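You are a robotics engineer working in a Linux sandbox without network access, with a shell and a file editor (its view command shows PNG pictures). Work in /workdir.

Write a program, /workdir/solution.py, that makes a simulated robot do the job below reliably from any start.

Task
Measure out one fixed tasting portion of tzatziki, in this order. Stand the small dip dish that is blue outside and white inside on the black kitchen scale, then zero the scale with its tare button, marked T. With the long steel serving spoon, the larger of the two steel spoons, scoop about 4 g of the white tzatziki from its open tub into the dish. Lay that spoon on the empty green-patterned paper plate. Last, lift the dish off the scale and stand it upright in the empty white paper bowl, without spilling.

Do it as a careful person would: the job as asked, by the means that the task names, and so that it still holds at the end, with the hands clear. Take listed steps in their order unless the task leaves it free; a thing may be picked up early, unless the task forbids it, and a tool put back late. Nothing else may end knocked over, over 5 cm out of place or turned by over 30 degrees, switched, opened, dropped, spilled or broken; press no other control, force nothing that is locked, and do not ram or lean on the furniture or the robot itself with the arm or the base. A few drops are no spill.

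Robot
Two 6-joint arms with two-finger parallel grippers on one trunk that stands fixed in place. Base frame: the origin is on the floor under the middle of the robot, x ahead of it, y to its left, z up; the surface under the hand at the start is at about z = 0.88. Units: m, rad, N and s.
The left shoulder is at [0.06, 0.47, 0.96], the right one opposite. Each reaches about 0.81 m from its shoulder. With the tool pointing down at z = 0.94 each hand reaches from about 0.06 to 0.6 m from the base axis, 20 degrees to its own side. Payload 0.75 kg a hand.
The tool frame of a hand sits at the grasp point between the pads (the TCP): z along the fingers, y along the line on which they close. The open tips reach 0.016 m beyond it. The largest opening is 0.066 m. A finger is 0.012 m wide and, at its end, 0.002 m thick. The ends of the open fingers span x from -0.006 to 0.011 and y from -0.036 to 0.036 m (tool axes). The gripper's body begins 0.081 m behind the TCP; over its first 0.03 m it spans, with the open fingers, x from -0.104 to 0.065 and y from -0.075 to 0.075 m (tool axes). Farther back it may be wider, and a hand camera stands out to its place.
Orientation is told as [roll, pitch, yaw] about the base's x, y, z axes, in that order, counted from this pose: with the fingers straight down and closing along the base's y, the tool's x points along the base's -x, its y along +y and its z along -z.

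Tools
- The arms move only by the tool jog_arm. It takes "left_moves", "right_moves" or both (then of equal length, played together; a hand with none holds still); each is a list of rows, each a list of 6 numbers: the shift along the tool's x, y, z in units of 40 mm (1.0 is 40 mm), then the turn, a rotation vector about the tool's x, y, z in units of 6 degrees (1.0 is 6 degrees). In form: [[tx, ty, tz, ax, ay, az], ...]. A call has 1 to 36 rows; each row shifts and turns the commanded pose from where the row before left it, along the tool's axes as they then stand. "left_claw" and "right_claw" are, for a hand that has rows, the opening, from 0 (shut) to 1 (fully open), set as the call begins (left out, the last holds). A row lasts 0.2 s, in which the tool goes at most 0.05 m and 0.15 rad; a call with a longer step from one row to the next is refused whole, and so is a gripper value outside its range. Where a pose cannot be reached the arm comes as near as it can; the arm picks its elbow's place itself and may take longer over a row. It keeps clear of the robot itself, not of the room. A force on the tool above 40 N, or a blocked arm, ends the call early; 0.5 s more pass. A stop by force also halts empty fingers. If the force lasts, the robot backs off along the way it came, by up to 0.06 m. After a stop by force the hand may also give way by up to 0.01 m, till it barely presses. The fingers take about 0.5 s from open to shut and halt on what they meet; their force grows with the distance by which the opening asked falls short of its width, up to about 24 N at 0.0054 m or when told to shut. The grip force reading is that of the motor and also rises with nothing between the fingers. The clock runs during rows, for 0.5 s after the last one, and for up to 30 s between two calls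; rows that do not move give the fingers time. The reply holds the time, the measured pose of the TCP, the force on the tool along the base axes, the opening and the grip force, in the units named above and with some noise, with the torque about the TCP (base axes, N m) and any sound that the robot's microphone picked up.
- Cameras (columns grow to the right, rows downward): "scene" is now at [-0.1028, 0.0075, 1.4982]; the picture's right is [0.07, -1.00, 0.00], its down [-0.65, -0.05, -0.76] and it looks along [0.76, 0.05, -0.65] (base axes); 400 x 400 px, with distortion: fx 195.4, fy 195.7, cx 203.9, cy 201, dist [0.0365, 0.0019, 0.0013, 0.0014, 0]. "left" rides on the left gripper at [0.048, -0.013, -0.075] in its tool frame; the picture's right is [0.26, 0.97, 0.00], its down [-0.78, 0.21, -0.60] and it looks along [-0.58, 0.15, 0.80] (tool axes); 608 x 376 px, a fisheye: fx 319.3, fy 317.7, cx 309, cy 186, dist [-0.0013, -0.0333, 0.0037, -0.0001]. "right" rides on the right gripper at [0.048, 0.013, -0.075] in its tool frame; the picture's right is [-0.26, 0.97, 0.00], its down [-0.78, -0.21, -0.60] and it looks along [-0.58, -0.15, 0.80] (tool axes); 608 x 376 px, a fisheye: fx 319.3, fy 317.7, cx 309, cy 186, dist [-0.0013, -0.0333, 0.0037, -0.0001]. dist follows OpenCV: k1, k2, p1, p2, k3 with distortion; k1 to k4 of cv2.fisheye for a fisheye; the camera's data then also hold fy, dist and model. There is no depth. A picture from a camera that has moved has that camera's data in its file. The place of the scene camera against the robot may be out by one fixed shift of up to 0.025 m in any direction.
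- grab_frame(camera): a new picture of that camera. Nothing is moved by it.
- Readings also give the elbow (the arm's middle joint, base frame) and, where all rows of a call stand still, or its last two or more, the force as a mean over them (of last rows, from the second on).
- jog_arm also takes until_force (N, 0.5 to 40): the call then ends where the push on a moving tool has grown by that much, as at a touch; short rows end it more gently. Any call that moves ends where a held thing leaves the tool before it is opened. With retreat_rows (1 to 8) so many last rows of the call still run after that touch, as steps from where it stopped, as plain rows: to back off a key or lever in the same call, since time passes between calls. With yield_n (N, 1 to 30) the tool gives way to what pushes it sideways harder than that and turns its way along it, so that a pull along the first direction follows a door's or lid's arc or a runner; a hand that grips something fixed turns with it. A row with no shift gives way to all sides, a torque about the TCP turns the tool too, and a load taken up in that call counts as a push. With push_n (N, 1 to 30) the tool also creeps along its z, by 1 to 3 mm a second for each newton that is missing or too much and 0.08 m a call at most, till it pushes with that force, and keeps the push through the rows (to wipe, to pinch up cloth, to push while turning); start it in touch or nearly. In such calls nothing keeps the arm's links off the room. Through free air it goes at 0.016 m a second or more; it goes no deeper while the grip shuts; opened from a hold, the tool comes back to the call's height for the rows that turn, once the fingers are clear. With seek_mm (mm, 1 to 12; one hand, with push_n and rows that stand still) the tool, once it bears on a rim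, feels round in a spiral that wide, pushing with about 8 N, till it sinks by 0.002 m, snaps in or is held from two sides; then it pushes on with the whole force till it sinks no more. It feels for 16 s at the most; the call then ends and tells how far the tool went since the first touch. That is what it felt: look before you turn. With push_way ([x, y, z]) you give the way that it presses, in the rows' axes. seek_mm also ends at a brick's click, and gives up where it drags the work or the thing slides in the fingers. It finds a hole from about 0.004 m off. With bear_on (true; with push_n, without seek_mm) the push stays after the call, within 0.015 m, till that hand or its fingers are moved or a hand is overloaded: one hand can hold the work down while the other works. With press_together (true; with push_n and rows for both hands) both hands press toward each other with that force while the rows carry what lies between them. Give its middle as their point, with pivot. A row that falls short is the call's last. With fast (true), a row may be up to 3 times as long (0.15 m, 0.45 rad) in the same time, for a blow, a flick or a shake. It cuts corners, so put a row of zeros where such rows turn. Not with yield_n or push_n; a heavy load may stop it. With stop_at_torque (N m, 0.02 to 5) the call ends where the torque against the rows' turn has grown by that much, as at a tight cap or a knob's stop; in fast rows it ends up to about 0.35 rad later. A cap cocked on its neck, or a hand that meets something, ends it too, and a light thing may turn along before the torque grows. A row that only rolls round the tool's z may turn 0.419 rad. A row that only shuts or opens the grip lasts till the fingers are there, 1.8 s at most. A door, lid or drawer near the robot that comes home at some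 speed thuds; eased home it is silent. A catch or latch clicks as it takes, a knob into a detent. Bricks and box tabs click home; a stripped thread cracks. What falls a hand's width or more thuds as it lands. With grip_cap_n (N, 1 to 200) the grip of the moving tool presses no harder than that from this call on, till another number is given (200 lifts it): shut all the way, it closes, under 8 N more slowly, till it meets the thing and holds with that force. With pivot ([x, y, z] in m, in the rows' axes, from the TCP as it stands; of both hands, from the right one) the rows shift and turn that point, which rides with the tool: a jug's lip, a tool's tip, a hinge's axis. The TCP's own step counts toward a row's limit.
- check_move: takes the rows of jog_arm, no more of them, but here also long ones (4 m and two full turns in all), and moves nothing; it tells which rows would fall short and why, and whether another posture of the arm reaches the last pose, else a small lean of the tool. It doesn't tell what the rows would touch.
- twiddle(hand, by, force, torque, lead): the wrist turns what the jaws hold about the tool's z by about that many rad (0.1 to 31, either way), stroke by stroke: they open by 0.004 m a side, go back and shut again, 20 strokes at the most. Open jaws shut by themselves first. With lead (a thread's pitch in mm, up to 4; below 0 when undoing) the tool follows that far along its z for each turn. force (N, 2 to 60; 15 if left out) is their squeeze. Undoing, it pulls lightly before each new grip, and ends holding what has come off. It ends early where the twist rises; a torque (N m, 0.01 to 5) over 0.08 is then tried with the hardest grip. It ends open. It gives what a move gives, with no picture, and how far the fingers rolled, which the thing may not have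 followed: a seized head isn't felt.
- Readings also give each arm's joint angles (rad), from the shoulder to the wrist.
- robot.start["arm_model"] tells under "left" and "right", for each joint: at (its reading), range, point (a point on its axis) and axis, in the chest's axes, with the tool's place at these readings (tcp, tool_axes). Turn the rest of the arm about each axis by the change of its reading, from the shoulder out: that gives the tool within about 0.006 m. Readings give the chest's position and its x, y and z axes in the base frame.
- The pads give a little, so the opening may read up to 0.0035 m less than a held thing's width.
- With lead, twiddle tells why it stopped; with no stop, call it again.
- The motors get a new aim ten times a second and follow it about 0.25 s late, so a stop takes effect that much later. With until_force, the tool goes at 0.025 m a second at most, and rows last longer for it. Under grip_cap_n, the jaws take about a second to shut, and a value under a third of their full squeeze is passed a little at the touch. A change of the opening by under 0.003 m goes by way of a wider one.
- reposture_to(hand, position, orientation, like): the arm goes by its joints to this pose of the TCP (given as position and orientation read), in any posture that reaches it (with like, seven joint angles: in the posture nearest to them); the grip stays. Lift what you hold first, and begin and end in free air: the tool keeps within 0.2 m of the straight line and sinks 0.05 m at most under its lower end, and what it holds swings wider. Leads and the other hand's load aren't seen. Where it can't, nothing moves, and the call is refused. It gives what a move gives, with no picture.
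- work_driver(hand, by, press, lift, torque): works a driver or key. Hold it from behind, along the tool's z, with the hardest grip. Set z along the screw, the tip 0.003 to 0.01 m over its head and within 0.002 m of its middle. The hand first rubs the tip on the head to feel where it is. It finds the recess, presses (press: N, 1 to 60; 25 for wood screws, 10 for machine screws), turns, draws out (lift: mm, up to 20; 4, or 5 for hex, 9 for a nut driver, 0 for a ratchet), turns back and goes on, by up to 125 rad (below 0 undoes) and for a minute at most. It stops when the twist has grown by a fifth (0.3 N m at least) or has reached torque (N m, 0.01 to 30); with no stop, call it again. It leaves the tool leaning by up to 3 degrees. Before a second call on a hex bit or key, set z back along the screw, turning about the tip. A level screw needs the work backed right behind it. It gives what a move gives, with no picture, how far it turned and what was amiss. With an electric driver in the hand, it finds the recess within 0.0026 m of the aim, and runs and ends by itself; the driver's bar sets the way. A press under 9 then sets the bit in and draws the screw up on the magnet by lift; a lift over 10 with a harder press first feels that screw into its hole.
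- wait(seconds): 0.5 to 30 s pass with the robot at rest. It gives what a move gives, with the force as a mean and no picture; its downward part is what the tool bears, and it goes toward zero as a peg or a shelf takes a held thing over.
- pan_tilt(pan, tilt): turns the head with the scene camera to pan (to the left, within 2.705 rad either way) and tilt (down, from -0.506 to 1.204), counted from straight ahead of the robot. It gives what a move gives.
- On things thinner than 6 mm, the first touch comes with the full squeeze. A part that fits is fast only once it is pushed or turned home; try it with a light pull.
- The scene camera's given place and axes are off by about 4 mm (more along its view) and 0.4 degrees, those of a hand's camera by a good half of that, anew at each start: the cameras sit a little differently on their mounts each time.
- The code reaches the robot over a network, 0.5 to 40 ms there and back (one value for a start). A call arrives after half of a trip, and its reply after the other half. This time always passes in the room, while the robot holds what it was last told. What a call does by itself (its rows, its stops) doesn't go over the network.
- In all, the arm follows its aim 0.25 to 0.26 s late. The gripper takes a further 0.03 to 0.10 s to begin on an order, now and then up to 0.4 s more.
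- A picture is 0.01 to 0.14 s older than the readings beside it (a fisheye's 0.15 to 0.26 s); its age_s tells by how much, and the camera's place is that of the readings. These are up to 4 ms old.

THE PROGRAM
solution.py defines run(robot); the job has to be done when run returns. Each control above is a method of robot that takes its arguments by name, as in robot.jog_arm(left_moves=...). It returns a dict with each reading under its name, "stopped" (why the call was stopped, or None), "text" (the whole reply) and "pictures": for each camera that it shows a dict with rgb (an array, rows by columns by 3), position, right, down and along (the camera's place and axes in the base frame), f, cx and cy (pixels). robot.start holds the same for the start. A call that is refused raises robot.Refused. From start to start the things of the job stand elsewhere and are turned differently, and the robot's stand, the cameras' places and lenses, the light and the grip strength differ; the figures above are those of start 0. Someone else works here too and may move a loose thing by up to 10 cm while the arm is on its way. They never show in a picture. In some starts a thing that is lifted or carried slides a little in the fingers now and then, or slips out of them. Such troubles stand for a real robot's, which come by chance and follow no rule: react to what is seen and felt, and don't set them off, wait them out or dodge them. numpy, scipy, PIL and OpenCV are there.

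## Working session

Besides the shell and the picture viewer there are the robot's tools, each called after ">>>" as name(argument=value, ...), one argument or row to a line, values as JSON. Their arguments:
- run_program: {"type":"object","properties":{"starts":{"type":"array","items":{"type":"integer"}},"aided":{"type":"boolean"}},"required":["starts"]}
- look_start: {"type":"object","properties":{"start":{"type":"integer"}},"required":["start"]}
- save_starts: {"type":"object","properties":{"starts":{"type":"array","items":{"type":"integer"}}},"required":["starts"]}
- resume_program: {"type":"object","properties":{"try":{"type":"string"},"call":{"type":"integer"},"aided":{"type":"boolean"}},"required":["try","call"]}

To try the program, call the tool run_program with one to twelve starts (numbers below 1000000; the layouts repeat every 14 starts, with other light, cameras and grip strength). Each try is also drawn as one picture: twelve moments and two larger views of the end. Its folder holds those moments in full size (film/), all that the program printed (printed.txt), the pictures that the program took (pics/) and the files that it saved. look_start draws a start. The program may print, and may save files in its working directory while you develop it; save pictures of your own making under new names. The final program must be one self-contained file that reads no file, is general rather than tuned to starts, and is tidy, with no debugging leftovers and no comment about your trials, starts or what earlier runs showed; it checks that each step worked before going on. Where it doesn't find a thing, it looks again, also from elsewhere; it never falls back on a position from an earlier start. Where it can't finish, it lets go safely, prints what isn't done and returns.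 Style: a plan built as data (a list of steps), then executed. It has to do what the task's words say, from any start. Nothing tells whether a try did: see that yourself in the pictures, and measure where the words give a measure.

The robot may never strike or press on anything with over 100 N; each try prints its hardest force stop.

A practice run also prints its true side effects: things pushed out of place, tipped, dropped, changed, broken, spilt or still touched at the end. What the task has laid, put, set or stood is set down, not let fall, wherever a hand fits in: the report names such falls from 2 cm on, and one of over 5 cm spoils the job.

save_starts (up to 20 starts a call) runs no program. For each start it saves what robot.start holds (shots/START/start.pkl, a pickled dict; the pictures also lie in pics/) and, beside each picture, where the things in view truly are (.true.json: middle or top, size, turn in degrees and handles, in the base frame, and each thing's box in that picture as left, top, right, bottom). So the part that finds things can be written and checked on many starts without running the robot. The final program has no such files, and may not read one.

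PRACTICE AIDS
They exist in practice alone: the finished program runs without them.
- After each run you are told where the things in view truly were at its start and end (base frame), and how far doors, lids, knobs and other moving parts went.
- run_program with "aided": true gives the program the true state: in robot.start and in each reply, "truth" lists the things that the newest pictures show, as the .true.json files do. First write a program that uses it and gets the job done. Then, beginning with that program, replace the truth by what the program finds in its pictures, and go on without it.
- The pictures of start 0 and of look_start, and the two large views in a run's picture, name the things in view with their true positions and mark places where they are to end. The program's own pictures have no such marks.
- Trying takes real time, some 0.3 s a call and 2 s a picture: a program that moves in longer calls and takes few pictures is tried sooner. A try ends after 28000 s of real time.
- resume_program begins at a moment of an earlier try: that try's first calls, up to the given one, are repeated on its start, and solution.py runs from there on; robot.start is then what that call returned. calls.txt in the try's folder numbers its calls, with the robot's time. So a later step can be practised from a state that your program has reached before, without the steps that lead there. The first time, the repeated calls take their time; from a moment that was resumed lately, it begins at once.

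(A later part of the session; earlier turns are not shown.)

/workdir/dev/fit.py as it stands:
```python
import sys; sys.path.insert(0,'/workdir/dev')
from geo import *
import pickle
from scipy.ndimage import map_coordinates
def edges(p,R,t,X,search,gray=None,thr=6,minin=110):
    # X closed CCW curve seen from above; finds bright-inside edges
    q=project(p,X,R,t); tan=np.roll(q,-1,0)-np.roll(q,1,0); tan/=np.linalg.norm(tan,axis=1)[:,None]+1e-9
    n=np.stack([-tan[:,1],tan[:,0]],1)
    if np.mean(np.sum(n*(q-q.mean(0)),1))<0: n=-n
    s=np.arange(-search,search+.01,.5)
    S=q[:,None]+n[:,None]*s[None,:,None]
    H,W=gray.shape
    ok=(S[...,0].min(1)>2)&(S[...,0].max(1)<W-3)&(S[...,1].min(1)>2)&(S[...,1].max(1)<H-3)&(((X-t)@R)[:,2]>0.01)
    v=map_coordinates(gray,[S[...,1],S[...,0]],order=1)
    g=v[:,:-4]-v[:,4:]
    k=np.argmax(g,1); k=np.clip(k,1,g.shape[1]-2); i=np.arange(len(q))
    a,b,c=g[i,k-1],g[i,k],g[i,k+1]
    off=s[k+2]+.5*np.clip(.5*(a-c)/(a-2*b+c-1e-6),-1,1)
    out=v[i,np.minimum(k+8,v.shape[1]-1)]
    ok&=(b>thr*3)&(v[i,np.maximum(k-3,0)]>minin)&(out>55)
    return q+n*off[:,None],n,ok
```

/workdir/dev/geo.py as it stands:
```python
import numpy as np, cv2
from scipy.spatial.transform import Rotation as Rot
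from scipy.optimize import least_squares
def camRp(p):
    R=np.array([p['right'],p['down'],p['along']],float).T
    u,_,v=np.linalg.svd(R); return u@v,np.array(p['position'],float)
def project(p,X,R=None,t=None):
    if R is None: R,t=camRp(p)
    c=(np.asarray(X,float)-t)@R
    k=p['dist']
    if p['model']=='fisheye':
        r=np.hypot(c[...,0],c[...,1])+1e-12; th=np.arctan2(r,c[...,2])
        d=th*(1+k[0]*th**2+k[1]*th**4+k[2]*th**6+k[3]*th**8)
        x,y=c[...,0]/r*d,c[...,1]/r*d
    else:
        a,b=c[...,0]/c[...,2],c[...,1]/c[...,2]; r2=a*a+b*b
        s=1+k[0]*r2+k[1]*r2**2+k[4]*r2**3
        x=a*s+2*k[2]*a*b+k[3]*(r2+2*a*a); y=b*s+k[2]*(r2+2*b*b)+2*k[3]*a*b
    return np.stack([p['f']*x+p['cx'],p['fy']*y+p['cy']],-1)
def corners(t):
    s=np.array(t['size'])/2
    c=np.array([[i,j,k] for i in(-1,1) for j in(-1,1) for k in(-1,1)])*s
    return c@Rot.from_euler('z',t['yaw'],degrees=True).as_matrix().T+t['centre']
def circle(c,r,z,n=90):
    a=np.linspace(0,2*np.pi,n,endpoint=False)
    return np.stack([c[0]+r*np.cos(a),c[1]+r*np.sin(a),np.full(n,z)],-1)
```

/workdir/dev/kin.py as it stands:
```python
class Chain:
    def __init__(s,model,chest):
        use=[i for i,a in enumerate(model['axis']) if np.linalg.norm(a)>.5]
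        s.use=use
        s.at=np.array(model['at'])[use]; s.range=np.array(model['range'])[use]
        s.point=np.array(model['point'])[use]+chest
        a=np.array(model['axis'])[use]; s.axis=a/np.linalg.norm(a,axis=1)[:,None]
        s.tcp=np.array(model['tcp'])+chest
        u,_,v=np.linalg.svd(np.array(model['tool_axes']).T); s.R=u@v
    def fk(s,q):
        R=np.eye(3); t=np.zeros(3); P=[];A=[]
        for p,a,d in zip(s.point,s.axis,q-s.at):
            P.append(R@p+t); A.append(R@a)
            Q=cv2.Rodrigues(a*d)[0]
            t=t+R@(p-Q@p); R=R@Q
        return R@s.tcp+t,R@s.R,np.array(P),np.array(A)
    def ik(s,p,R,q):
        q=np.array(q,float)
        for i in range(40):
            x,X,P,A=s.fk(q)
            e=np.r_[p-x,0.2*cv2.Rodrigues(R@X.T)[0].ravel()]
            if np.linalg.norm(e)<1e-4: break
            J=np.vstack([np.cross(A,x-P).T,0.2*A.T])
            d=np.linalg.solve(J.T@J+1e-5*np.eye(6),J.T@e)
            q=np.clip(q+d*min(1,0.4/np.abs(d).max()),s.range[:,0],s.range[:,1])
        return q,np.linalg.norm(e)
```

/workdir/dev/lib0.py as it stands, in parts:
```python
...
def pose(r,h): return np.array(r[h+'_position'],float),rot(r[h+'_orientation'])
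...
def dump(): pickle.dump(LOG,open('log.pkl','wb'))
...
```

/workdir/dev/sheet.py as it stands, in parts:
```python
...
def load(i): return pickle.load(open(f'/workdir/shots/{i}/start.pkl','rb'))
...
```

```bash
cd /workdir; cat >> dev/fit.py <<'E'
RAD={'dip dish':(0.0412,0.910),'tzatziki tub':(0.055,0.947),'paper plate':(0.128,0.9025),'paper bowl':(0.0893,0.921)}
def refine(p,T,RAD=RAD,init=None,names=None,prior=1.):
    R,t=camRp(p); gray=cv2.GaussianBlur(p['rgb'].astype(np.float32).mean(2),(0,0),.7)
    C={n:circle(T[n]['centre'],*RAD[n],n=120) for n in RAD if n in T and (names is None or n in names)}
    def ap(x): return Rot.from_rotvec(x[:3]).as_matrix()@R,t+x[3:]
    best=None
    for trial in range(1 if init is not None else 6):
        x=np.zeros(6) if init is None else init.copy()
        if trial: x[:3]=np.random.RandomState(trial).randn(3)*.035
        for search,sc in [(28,8),(18,4),(10,2),(5,1),(4,.6),(4,.6)][(3 if init is not None else 0):]:
            M=[(X,)+edges(p,*ap(x),X,search,gray) for X in C.values()]
            X=np.vstack([m[0][m[3]] for m in M]); u=np.vstack([m[1][m[3]] for m in M]); n=np.vstack([m[2][m[3]] for m in M])
            if len(X)<20: break
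            f=lambda x:np.r_[np.sum((project(p,X,*ap(x))-u)*n,1),prior*x[:3]/.1,prior*x[3:]/.03]
            r=least_squares(f,x,loss='cauchy',f_scale=sc); x=r.x
        else:
            e=r.fun[:-6]; good=np.abs(e)<1.
            if best is None or good.sum()>best[0]:
                cov=np.linalg.inv(r.jac.T@r.jac)
                best=(good.sum(),x,np.sqrt(np.mean(e[good]**2)),np.sqrt(np.diag(cov)),[(k,m[0][m[3]],m[1][m[3]],m[2][m[3]]) for k,m in zip(C,M)])
    if best is None: return None
    return best+ap(best[1])
def overlay(p,R,t,curves,scale=1):
    im=cv2.resize(p['rgb'],None,fx=scale,fy=scale,interpolation=cv2.INTER_CUBIC)
    for X in curves:
        X=np.atleast_2d(X)
        for u,z in zip(project(p,X,R,t),((X-t)@R)[:,2]):
            if z>0 and np.abs(u).max()<2000: cv2.circle(im,tuple(int(round((v+.5)*scale-.5)) for v in u),1,(255,0,0),-1)
    return im
def sheet(ims,cols,name):
    ims=list(ims)
    while len(ims)%cols: ims.append(np.zeros_like(ims[0]))
    cv2.imwrite('/workdir/view/'+name,np.vstack([np.hstack(ims[i:i+cols]) for i in range(0,len(ims),cols)])[...,::-1])
E
cat > dev/t1.py <<'E'
import sys; sys.path.insert(0,'/workdir/dev')
from fit import *
exec(open('/workdir/dev/lib0.py').read()); exec(open('/workdir/dev/kin.py').read())
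np.set_printoptions(precision=1,suppress=True,linewidth=200)
out=[]
for run in range(3):
  L=pickle.load(open(f'/workdir/runs/003_start{run}/log.pkl','rb'))
  T={t['name']:t for t in L[0]['truth']}; ims=[]
  for i,d in enumerate(L[1:]):
    h,p=list(d['pictures'].items())[0]
    if h=='scene': continue
    for t in d['truth']: T[t['name']]=t
    b=refine(p,T)
    if b is None: continue
    n,x,rms,sd,M,R,t=b
    tp,TR=pose(d,h); R_,t_=camRp(p)
    tcp=t+R@R_.T@(tp-t_)
    print(run,i,h,n,round(rms,2),'rot',np.degrees(x[:3]),'tcp',(tcp-tp)*1000,'sd',np.degrees(sd[:3]),sd[3:]*1000,'q',np.round(np.degrees(d[h+'_joint angles']))[[0,1,3,4,5,6]])
    out.append((run,i,h,d,dict(T),b))
    ims.append(overlay(p,R,t,[circle(T[k]['centre'],*RAD[k]) for k in RAD]))
  if run==0: sheet([ims[i] for i in [0,1,3,4,5,6,15,16,23]],3,'a.png')
pickle.dump(out,open('/workdir/dev/t1.pkl','wb'))
E
time python3 dev/t1.py
```

```text
0 0 right 183 0.43 rot [-1.5 -0.3  0.7] tcp [ 5.9 -3.9  4.5] sd [0.1 0.1 0.1] [0.4 0.5 0.5] q [62. 21. 63. -0. 96. 62.]
0 1 right 136 0.37 rot [-2.   0.9  1.1] tcp [ 7.  -2.1  3.1] sd [0.1 0.2 0.1] [0.4 0.3 0.6] q [61. 18. 83. -0. 80. 61.]
0 2 right 97 0.45 rot [-2.6  1.4  0.8] tcp [ 5.2 -1.6  2.4] sd [0.2 0.3 0.2] [0.6 0.5 0.4] q [56. 20. 85. -0. 74. 56.]
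0 3 right 112 0.37 rot [-2.2 -1.4  0.8] tcp [ 2.3 -3.   0.4] sd [0.1 0.2 0.1] [0.6 0.5 0.5] q [56. 20. 80. -0. 81. 11.]
0 4 right 173 0.4 rot [-0.8 -0.4  1.2] tcp [ 4.3 -6.   1.1] sd [0.1 0.1 0.1] [0.4 0.3 0.5] q [ 62.  21.  76.  -0.  83. -28.]
0 5 right 88 0.32 rot [-2.1  0.6 -1.5] tcp [ 9.4 -6.6 -0.6] sd [0.3 0.4 0.3] [1.9 1.  1.1] q [43. 23. 59.  0. 98. 42.]
0 6 right 37 0.28 rot [-0.8  0.2  0.2] tcp [ 3.3 -5.   3.8] sd [1.5 0.6 5.5] [10.1  2.1  5.9] q [38. 19. 84.  0. 79. 38.]
0 8 right 143 0.25 rot [-2.6 -0.   0.6] tcp [-0.  -1.4  2.2] sd [0.2 0.1 0.1] [0.8 0.9 1. ] q [ 31.  16.  74.   0.  93. -14.]
0 9 right 108 0.46 rot [-8.2  2.6  8.5] tcp [32.3 -6.9 36.5] sd [0.4 0.4 0.7] [4.8 1.9 3. ] q [ 27.  -2. 107.  13.  49. -25.]
0 10 right 29 0.23 rot [-3.6  2.8 -0.4] tcp [2.8 4.7 1.5] sd [1.3 4.7 5.1] [24.3 15.   7.3] q [ 33.  45.  23.   2. 115.  -2.]
0 11 right 187 0.46 rot [-2.1  0.6  1.6] tcp [ 5.  -3.1 -0. ] sd [0.1 0.1 0.1] [0.4 0.5 0.5] q [ 30. -32. 135.   3.  61.  24.]
0 12 right 135 0.27 rot [-1.8  0.4  1.6] tcp [ 1.7 -3.2  0.3] sd [0.2 0.4 0.1] [1.4 0.6 0.7] q [ 19.  -7. 109.  11.  81.  10.]
0 13 right 104 0.35 rot [-6.3  3.3  1.6] tcp [13.1  5.8 22.9] sd [0.4 0.3 0.5] [2.8 2.2 2.5] q [48.  6. 92. -3. 55.  5.]
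0 14 right 167 0.37 rot [-2.3 -1.2  1.2] tcp [ 5.4 -1.5  1.5] sd [0.2 0.1 0.1] [0.3 0.7 0.7] q [ 67.   1. 104.  -9.  61.  65.]
0 16 left 219 0.36 rot [ 1.1  2.  -0.8] tcp [ 3.   8.3 -0.3] sd [0.1 0.1 0.1] [0.6 0.6 0.4] q [ 53.  13.  65.   1. 102.  53.]
0 17 left 212 0.31 rot [ 1.1  2.  -0.4] tcp [ 2.9  8.4 -0.5] sd [0.1 0.1 0. ] [0.3 0.3 0.2] q [53. 13. 84.  0. 83. 53.]
0 18 left 104 0.22 rot [ 0.7  1.7 -0.7] tcp [3.1 8.2 1.3] sd [0.1 0.2 0. ] [0.8 0.4 0.4] q [51. 14. 84. 15. 94. 50.]
0 19 left 98 0.43 rot [2.  0.8 0.9] tcp [ 7.3 12.8 -3.2] sd [0.1 0.3 0.2] [0.7 0.9 1.4] q [ 65.   8. 107. -33.  57.  82.]
0 20 left 42 0.25 rot [-1.8  7.8 -1.8] tcp [ 4.3 11.9 13.4] sd [0.5 0.5 0.6] [0.6 3.2 1.7] q [43. 27. 72.  0. 80. 43.]
0 21 left 190 0.37 rot [-0.7  1.6 -0.4] tcp [ 3.  -0.1  1.6] sd [0.1 0.1 0.1] [0.4 0.5 0.5] q [ 22.  16.  97.  33.  60. -83.]
0 22 left 200 0.38 rot [-0.4  1.8 -0.5] tcp [ 4.4 -0.3  1.6] sd [0.1 0.1 0.1] [0.4 0.6 0.6] q [ 30.  -2. 121.  34.  51. -80.]
0 23 left 158 0.36 rot [ 1.1  1.7 -0.2] tcp [ 3.1  5.3 -2.2] sd [0.1 0.1 0.1] [0.6 0.6 0.6] q [48. 11. 78. -0. 81.  3.]
0 24 left 196 0.37 rot [ 0.7  1.5 -0.4] tcp [ 2.3  5.3 -2.4] sd [0.1 0.1 0.1] [0.6 0.5 0.6] q [42. 25. 56.  1. 88. -3.]
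0 25 left 120 0.42 rot [ 4.4  4.7 -1.3] tcp [ 5.2  3.3 -6.9] sd [0.2 0.2 0.1] [1.  0.8 0.8] q [ 42.  49.  17.   1. 110.  -3.]
0 26 left 118 0.46 rot [ 3.3  3.4 -1.3] tcp [ 7.4  1.5 -1.2] sd [0.3 0.2 0.1] [0.8 0.8 0.9] q [ 42.  49.  18.   1. 109.  -3.]
0 27 left 217 0.35 rot [0.7 1.6 0.1] tcp [ 5.8  2.7 -4.1] sd [0.1 0.1 0.1] [0.5 0.5 0.5] q [ 40.  -4. 123.  18.  14. -21.]
0 28 left 143 0.5 rot [ 1.8  3.6 -1.5] tcp [26.5  6.7 -4.3] sd [0.2 0.2 0.2] [1.5 1.  1.3] q [56.  5. 94. -7. 32.  5.]
0 29 left 292 0.47 rot [ 1.4  1.7 -0.2] tcp [ 4.   8.6 -3.1] sd [0.1 0.1 0.1] [0.4 0.5 0.4] q [ 58. -17. 111.  -5.  67.  58.]
1 0 right 227 0.46 rot [-3.1 -1.6  1.8] tcp [ 5.8 -3.2 -0.7] sd [0.2 0.2 0.1] [0.6 0.7 1. ] q [ 65.  27.  53.  -0. 100.  65.]
1 1 right 123 0.51 rot [-4.  -0.8  2.2] tcp [ 6.8 -2.4  0.4] sd [0.2 0.2 0.1] [0.4 0.7 0.6] q [64. 22. 77. -0. 83. 64.]
1 2 right 112 0.46 rot [-4.6 -2.   2.5] tcp [ 4.3 -2.6  0.6] sd [0.1 0.1 0.2] [0.3 0.4 0.3] q [59. 24. 78.  0. 77. 59.]
1 3 right 102 0.51 rot [-3.7 -6.5  1.8] tcp [-1.4 -4.5 -2.3] sd [0.2 0.3 0.1] [0.6 0.6 0.8] q [59. 24. 74.  0. 84. 14.]
1 4 right 146 0.31 rot [-2.9 -2.   2.3] tcp [ 5.7 -6.8 -1.2] sd [0.3 0.1 0.1] [0.4 1.  0.5] q [ 65.  26.  68.  -0.  86. -24.]
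1 5 right 95 0.3 rot [-2.8 -0.2  2.3] tcp [ 4.6 -5.7  1.5] sd [0.2 0.3 0.1] [1.2 0.8 0.6] q [47. 17. 72.  0. 93. 46.]
1 6 right 49 0.25 rot [-2.4 -0.3  2.4] tcp [ 3.7 -5.9  2.6] sd [0.5 0.5 0.4] [1.2 0.8 1.8] q [42. 12. 94.  0. 75. 42.]
1 7 right 25 0.35 rot [ -2.7 -13.6  -0.5] tcp [-16.7  23.   25.6] sd [5.6 1.7 5.9] [24.1  7.9 30.7] q [39. 16. 93.  0. 71. 38.]
1 8 right 103 0.37 rot [-3.   0.5  2.5] tcp [ 3.3 -6.1 -0.5] sd [0.3 0.2 0.1] [1.1 0.9 1.2] q [ 34.   7.  85.   1.  89. -11.]
1 9 right 182 0.41 rot [-3.9 -0.8  2.9] tcp [-1.5 -0.3 -5.5] sd [0.1 0.1 0.1] [0.7 0.8 0.8] q [ 31. -10. 115.  10.  47. -19.]
1 11 right 122 0.46 rot [-2.9 -0.9  3.8] tcp [ 7.7 -9.5 -1.3] sd [0.1 0.2 0.1] [0.7 0.7 0.9] q [ 43. -34. 128.  -0.  77.  41.]
1 12 right 113 0.17 rot [-2.7 -0.6  2.7] tcp [ 0.7 -5.8 -0.3] sd [0.1 0.6 0.2] [2.6 0.7 0.8] q [ 25. -10. 106.  10.  92.  21.]
1 13 right 132 0.22 rot [-3.6 -2.   1.9] tcp [ 1.4 -3.5 -3.9] sd [0.1 0.2 0.1] [0.6 0.6 0.7] q [53.  8. 86. -4. 67. 11.]
1 14 right 177 0.45 rot [-3.2 -2.1  2.4] tcp [ 6.8 -3.5 -1.2] sd [0.1 0.2 0.1] [0.4 0.7 0.9] q [69. 11. 82. -5. 78. 67.]
1 16 left 264 0.48 rot [-0.5  1.7 -0.9] tcp [-1.6  3.9  0.2] sd [0.1 0.1 0.1] [0.6 0.7 0.7] q [ 59.   7.  73.  -0. 100.  59.]
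1 17 left 170 0.3 rot [-0.3  1.5 -0.4] tcp [-2.2  2.9 -0.7] sd [0.1 0.1 0.1] [0.3 0.5 0.5] q [59.  7. 92. -0. 81. 59.]
1 18 left 38 0.44 rot [-13.1   2.2  -6.6] tcp [-11.2 100.8  -1.6] sd [1.1 0.8 0.7] [ 2.7 10.5  3.5] q [57.  9. 92. 16. 90. 55.]
1 19 left 113 0.27 rot [ 0.4  1.4 -0.3] tcp [-1.9  8.6 -3.4] sd [0.1 0.1 0.3] [0.7 1.4 0.5] q [ 73.   5. 111. -34.  59.  89.]
1 20 left 73 0.22 rot [-0.5  1.3 -0.1] tcp [-2.6  3.  -1.1] sd [0.2 0.2 0.1] [0.5 0.6 0.6] q [48. 20. 83.  0. 76. 48.]
1 21 left 180 0.31 rot [-0.6  0.5  0.5] tcp [2.3 5.2 1.7] sd [0.1 0.1 0.2] [1.4 1.8 0.9] q [ 25.   8. 107.  34.  56. -82.]
1 22 left 158 0.34 rot [-0.3  0.9  0.6] tcp [2.8 3.1 1.3] sd [0.1 0.1 0.3] [1.6 1.9 0.9] q [ 36. -10. 129.  34.  48. -74.]
1 23 left 142 0.27 rot [-0.1  1.4 -0.3] tcp [-0.5  3.  -1.5] sd [0.1 0.2 0.1] [0.7 0.6 0.8] q [54.  5. 86. -1. 78.  9.]
1 24 left 146 0.52 rot [ 3.   3.4 -1.6] tcp [ 9.  -4.4  7.8] sd [0.3 0.2 0.2] [1.2 1.3 1.1] q [46. 17. 69. -0. 84.  1.]
1 25 left 142 0.41 rot [ 1.1  2.  -1.5] tcp [3.4 2.4 5. ] sd [0.5 0.2 0.2] [0.9 1.6 1. ] q [ 46.  50.  16.   0. 112.   1.]
1 26 left 141 0.41 rot [ 1.4  2.5 -1.6] tcp [4.3 0.8 1.5] sd [0.5 0.1 0.2] [0.8 1.6 1. ] q [ 46.  51.  15.   0. 113.   1.]
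1 27 left 227 0.29 rot [ 0.2  0.9 -0.1] tcp [ 4.2  5.9 -2.6] sd [0.1 0.1 0.3] [1.4 0.8 0.5] q [ 47.  -5. 122.  -4.  19.   5.]
1 28 left 158 0.48 rot [ 0.6  3.2 -2. ] tcp [20.7  5.8 -3.4] sd [0.2 0.2 0.2] [1.  0.9 1.2] q [ 61.   7.  91. -11.  37.  11.]
1 29 left 220 0.48 rot [-0.2  1.4 -0.6] tcp [-2.7  4.4 -1.7] sd [0.1 0.1 0.1] [0.5 0.9 0.7] q [ 65. -15. 108.  -6.  72.  65.]
2 0 right 198 0.32 rot [-2.6  2.6  0.8] tcp [ 7.1 -5.3  4.1] sd [0.1 0.2 0.1] [0.7 0.5 0.7] q [66. 19. 66. -0. 95. 65.]
2 1 right 112 0.44 rot [-2.9  1.4  0.8] tcp [ 2.9 -5.3  3.2] sd [0.1 0.2 0.1] [0.6 0.5 0.5] q [64. 15. 86. -0. 80. 64.]
2 2 right 93 0.42 rot [-3.4  1.2  0.5] tcp [ 0.7 -4.5  3.7] sd [0.1 0.3 0.1] [0.6 0.3 0.3] q [58. 17. 89. -0. 73. 58.]
2 3 right 101 0.36 rot [-1.   1.9  1.2] tcp [ 4.1 -7.6  0.3] sd [0.2 0.4 0.2] [1.  0.5 0.5] q [59. 17. 84. -0. 80. 14.]
2 4 right 113 0.6 rot [-2.3 -2.8 -0.1] tcp [ 1.2 -5.6 -1. ] sd [0.2 0.3 0.1] [0.8 0.5 0.8] q [ 66.  19.  80.  -1.  81. -24.]
2 5 right 90 0.31 rot [-0.5  0.6 -0.9] tcp [-0.7 -8.6 11. ] sd [0.2 0.4 0.1] [1.4 0.9 0.9] q [42. 10. 81. -0. 90. 42.]
2 6 right 49 0.23 rot [-0.5  1.3  0. ] tcp [-1.6 -6.7  7.6] sd [1.  0.6 5.5] [9.4 1.8 3.5] q [ 36.   6. 102.  -0.  73.  36.]
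2 7 right 21 0.3 rot [-14.   -3.5  -0.1] tcp [ 26.1 -30.4 -42.9] sd [3.2 2.3 5.7] [ 6.1  5.6 12.7] q [ 33.  11. 101.   0.  68.  33.]
2 8 right 127 0.37 rot [-1.2  2.   0.7] tcp [-0.5 -5.5  2. ] sd [0.2 0.2 0.1] [0.8 0.6 1. ] q [ 28.   1.  92.   0.  88. -17.]
2 9 right 168 0.27 rot [-2.   1.2  1.6] tcp [-1.8 -1.5  1. ] sd [0.2 0.1 0.1] [0.9 0.9 1.1] q [ 22. -15. 119.  15.  49. -31.]
2 10 right 45 0.41 rot [-17.4   7.9  13.6] tcp [53.8 74.3 42.7] sd [3.7 0.6 1.2] [ 5.5 14.9  8.8] q [ 32.  45.  27.   1. 122.   0.]
2 11 right 179 0.31 rot [-2.   1.6  0.8] tcp [ 0.1 -4.4  4.1] sd [0.2 0.3 0.1] [1.5 1.  1.2] q [ 37. -29. 112.   0.  95.  37.]
2 12 right 163 0.33 rot [-1.3  2.3  0.9] tcp [ 1.  -3.   5.9] sd [0.2 1.  0.1] [4.8 1.1 0.6] q [ 22.  -6.  93.   8. 109.  23.]
2 13 right 104 0.45 rot [-5.3  4.4 -4. ] tcp [ 2.  12.3 15.3] sd [0.4 0.5 0.4] [1.5 2.2 3. ] q [49. 30. 47. -2. 92.  9.]
2 14 right 200 0.35 rot [-2.6  2.7  0.6] tcp [ 7.2 -5.5  4.3] sd [0.1 0.2 0.1] [0.7 0.5 0.7] q [66. 19. 66. -1. 95. 66.]
2 16 left 227 0.34 rot [-0.8  3.3  3.6] tcp [-2.4  3.7  6. ] sd [0.1 0.1 0.1] [0.6 0.7 0.4] q [ 62.  17.  59.   0. 103.  62.]
2 17 left 212 0.43 rot [-0.5  3.1  5. ] tcp [-2.6  1.8  5. ] sd [0.1 0.1 0.1] [0.3 0.4 0.3] q [62. 17. 80.  0. 84. 62.]
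2 18 left 45 0.41 rot [ 0.9 10.1  5.1] tcp [10.8  3.9 19.6] sd [0.3 1.1 0.2] [3.8 2.  1.6] q [60. 17. 80. 17. 93. 60.]
2 19 left 142 0.29 rot [-1.6  2.7  5.6] tcp [-3.9  8.1 -0.8] sd [0.2 0.1 0.2] [0.4 1.1 0.4] q [ 74.  14. 100. -32.  63.  89.]
2 20 left 50 0.44 rot [-3.1 -6.8 -1.3] tcp [ 33.1  22.  -17.6] sd [1.  0.4 1.3] [1.8 5.4 1.8] q [52. 28. 70.  0. 81. 52.]
2 21 left 100 0.46 rot [  2.5  -1.8 -21.7] tcp [59.9 13.3  2.2] sd [0.1 0.1 0.3] [1.7 1.5 0.8] q [ 31.  13. 101.  32.  54. -75.]
2 22 left 239 0.38 rot [-1.5  4.6  5.3] tcp [2.  2.9 6.5] sd [0.1 0.1 0.1] [0.4 0.2 0.5] q [ 43.  -4. 122.  31.  45. -66.]
2 23 left 173 0.35 rot [-1.3  3.7  4.6] tcp [-2.6  3.4  3.4] sd [0.1 0.1 0.1] [0.8 0.8 0.6] q [57. 14. 74. -2. 83. 12.]
2 24 left 173 0.33 rot [-2.2  3.2  4.2] tcp [-3.5  2.9  2.8] sd [0.2 0.1 0.1] [0.5 0.8 0.6] q [42. 23. 60.  1. 87. -3.]
2 25 left 136 0.43 rot [0.8 4.4 3.1] tcp [ 2.9 -1.4  7.7] sd [0.3 0.1 0.1] [0.6 1.1 0.9] q [ 42.  49.  18.   1. 110.  -3.]
2 26 left 134 0.42 rot [1.1 4.4 3.2] tcp [ 2.6 -2.1  9. ] sd [0.3 0.1 0.1] [0.6 1.  0.9] q [ 42.  49.  18.   1. 110.  -3.]
2 27 left 79 0.51 rot [-2.3 -3.8 -8.3] tcp [ 25.4  41.4 -21.9] sd [0.1 0.2 0.3] [1.6 1.5 1.1] q [ 40.  -4. 122.  14.  15. -16.]
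2 28 left 133 0.53 rot [-0.5  8.7  3.7] tcp [18.6  5.9  8.2] sd [0.3 0.2 0.3] [1.4 2.  1.8] q [ 65.  10.  87. -18.  37.  20.]
2 29 left 277 0.49 rot [-1.1  4.   4.6] tcp [-3.7  4.5  3.2] sd [0.1 0.1 0.1] [0.4 0.7 0.5] q [ 71. -11. 104.  -9.  71.  72.]
real	0m25.161s
user	0m24.783s
sys	0m0.335s
```

View /workdir/view/a.png

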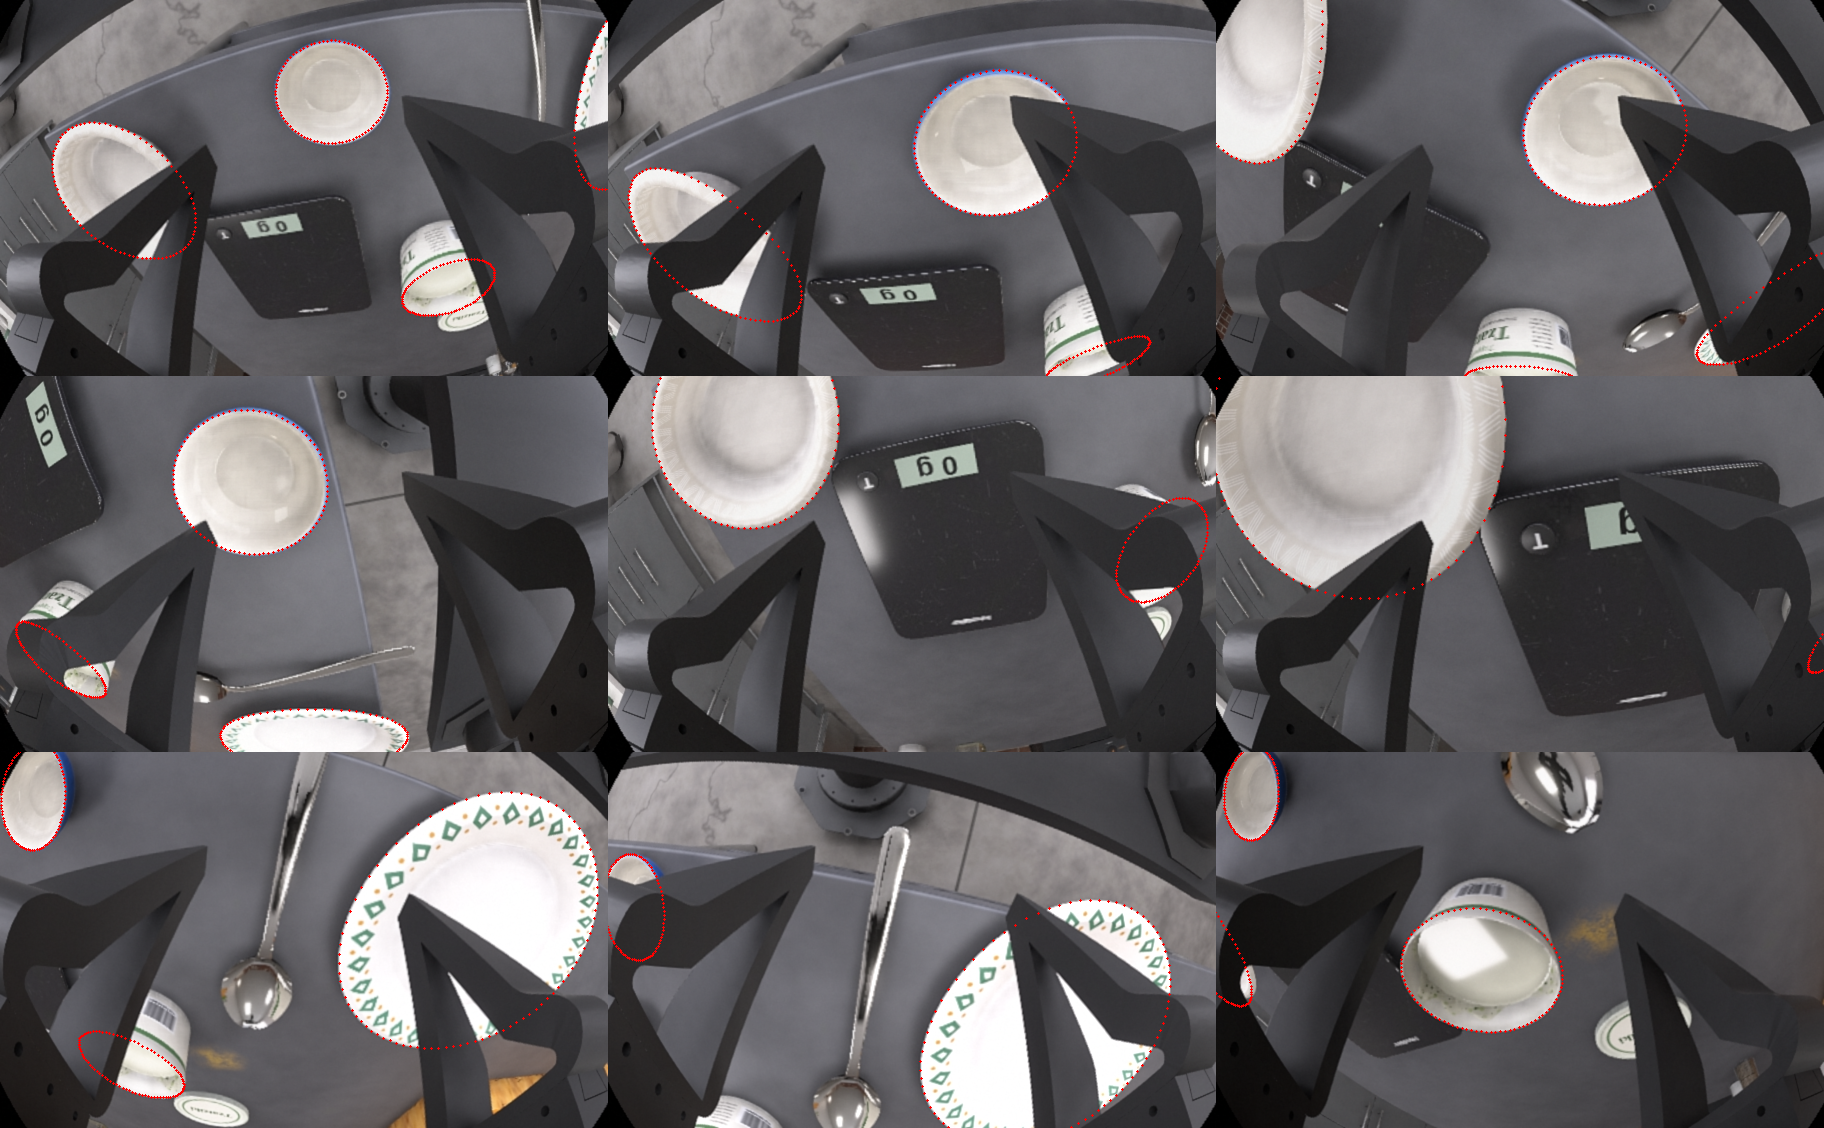

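```bash
cd /workdir; cat >> dev/fit.py <<'E'
def rect(p,R,t,o,a,b,ra,rb,res,grid=0.01):
    # plane o+u*a+v*b ; columns u, rows v (descending)
    U=np.arange(ra[0],ra[1],res); V=np.arange(rb[1],rb[0],-res)
    X=np.array(o)+U[None,:,None]*np.array(a,float)+V[:,None,None]*np.array(b,float)
    q=project(p,X,R,t).astype(np.float32)
    im=cv2.remap(p['rgb'],q[...,0],q[...,1],cv2.INTER_CUBIC)
    if grid:
        for u in np.arange(np.ceil(ra[0]/grid)*grid,ra[1],grid):
            c=int(round((u-ra[0])/res))
            for v in np.arange(np.ceil(rb[0]/grid)*grid,rb[1],grid):
                r=int(round((rb[1]-v)/res)); cv2.circle(im,(c,r),1,(255,0,0),-1)
                if c<grid/res: cv2.putText(im,'%d'%round(v*1000),(c+2,r+4),0,.35,(255,255,0),1)
            cv2.putText(im,'%d'%round(u*1000),(c-10,10),0,.35,(255,255,0),1)
    return im
E
python3 - <<'E'
import sys; sys.path.insert(0,'/workdir/dev')
from fit import *
O={(o[0],o[1]):o for o in pickle.load(open('/workdir/dev/t1.pkl','rb'))}
ims=[]
for k in [(0,21),(0,22),(0,4),(1,21),(1,22)]:
    _,_,h,d,T,b=O[k]; c=T['serving spoon']['centre']
    ims.append(rect(d['pictures'][h],b[-2],b[-1],[c[0],c[1],0.88],[1,0,0],[0,0,1],(-.15,.15),(-.01,.035),.0002))
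for k in [(0,17),(0,18)]:
    _,_,h,d,T,b=O[k]; c=T['serving spoon']['centre']
    ims.append(rect(d['pictures'][h],b[-2],b[-1],[c[0],c[1],0.893],[1,0,0],[0,1,0],(-.15,.15),(-.035,.035),.0002))
sheet(ims,1,'a.png')
E
```

```text
(no output)
```

View /workdir/view/a.png

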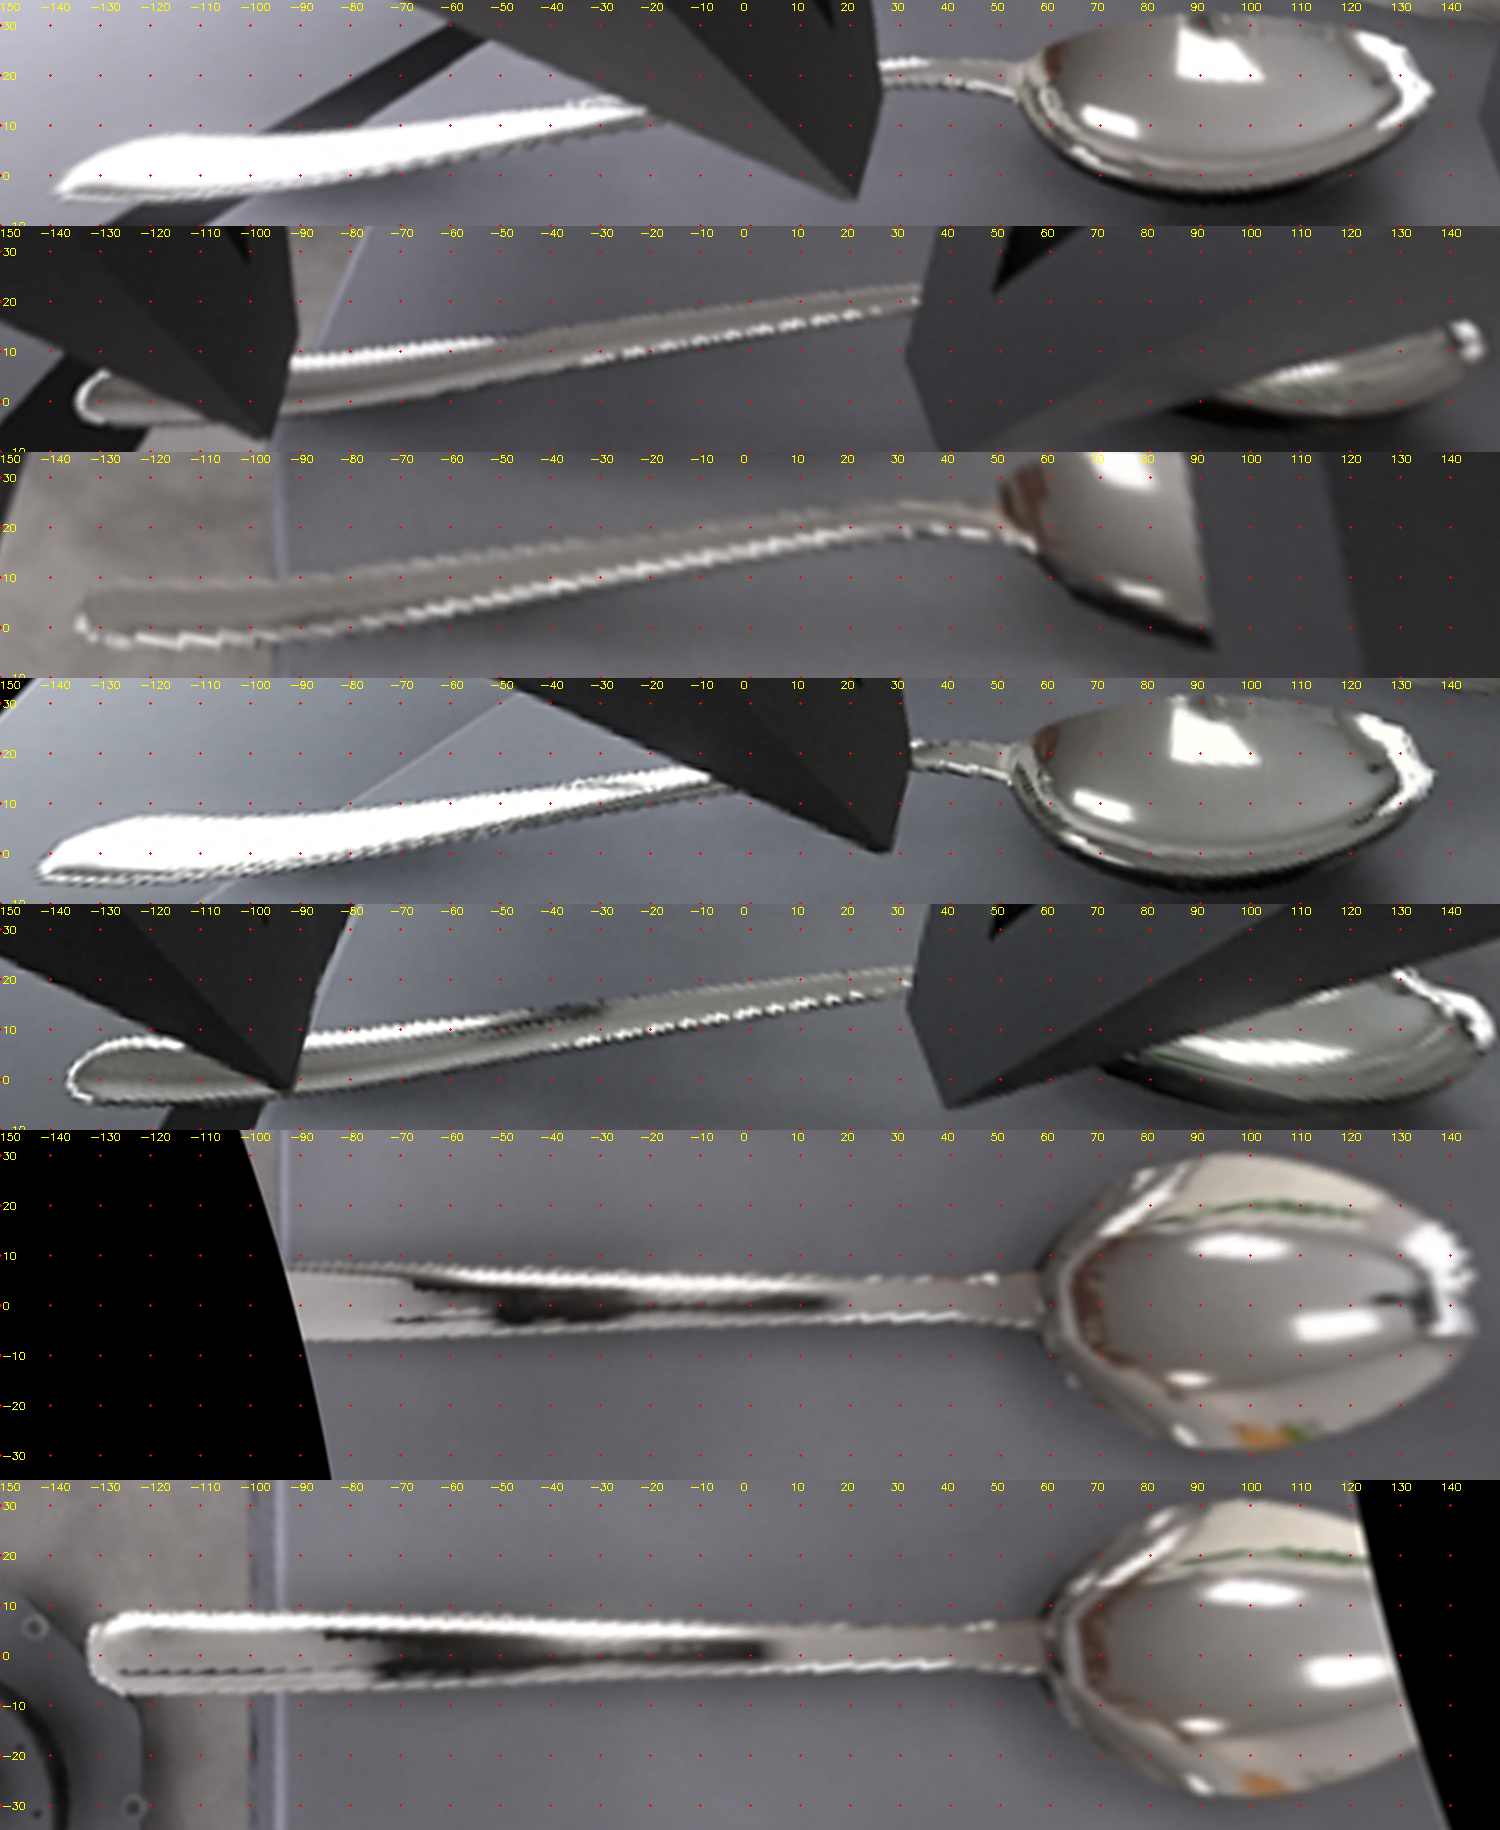

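```bash
cd /workdir; python3 - <<'E'
import sys; sys.path.insert(0,'/workdir/dev')
from fit import *
O={(o[0],o[1]):o for o in pickle.load(open('/workdir/dev/t1.pkl','rb'))}
ims=[]
for k in [(0,24),(0,27),(2,24),(0,21),(1,21),(1,27)]:
    _,_,h,d,T,b=O[k]; c=np.array(T['tzatziki tub']['centre']); R,t=b[-2:]
    v=c-t; v[2]=0; v/=np.linalg.norm(v); a=np.array([v[1],-v[0],0])
    ims.append(rect(d['pictures'][h],R,t,[c[0],c[1],0.88],a,[0,0,1],(-.065,.065),(-.03,.11),.00025))
    print(k,np.linalg.norm((c-t)[:2]),t[2]-.88)
sheet(ims,3,'a.png')
ims=[]
for k in [(0,0),(1,0),(1,5),(2,8)]:
    _,_,h,d,T,b=O[k]; c=np.array(T['kitchen scale']['centre']); R,t=b[-2:]
    ims.append(rect(d['pictures'][h],R,t,[c[0],c[1],0.898],[0,-1,0],[1,0,0],(-.1,.1),(-.12,.12),.0004))
sheet(ims,4,'b.png')
E
```

```text
(0, 24) 0.20365423298810853 0.2383536657919919
(0, 27) 0.2930769689410079 0.12134504978850569
(2, 24) 0.2071697380379827 0.24145045708004564
(0, 21) 0.28601681498370934 0.10888102507253195
(1, 21) 0.2971806194249311 0.11112490565534339
(1, 27) 0.2731629403511589 0.12452277650271382
```

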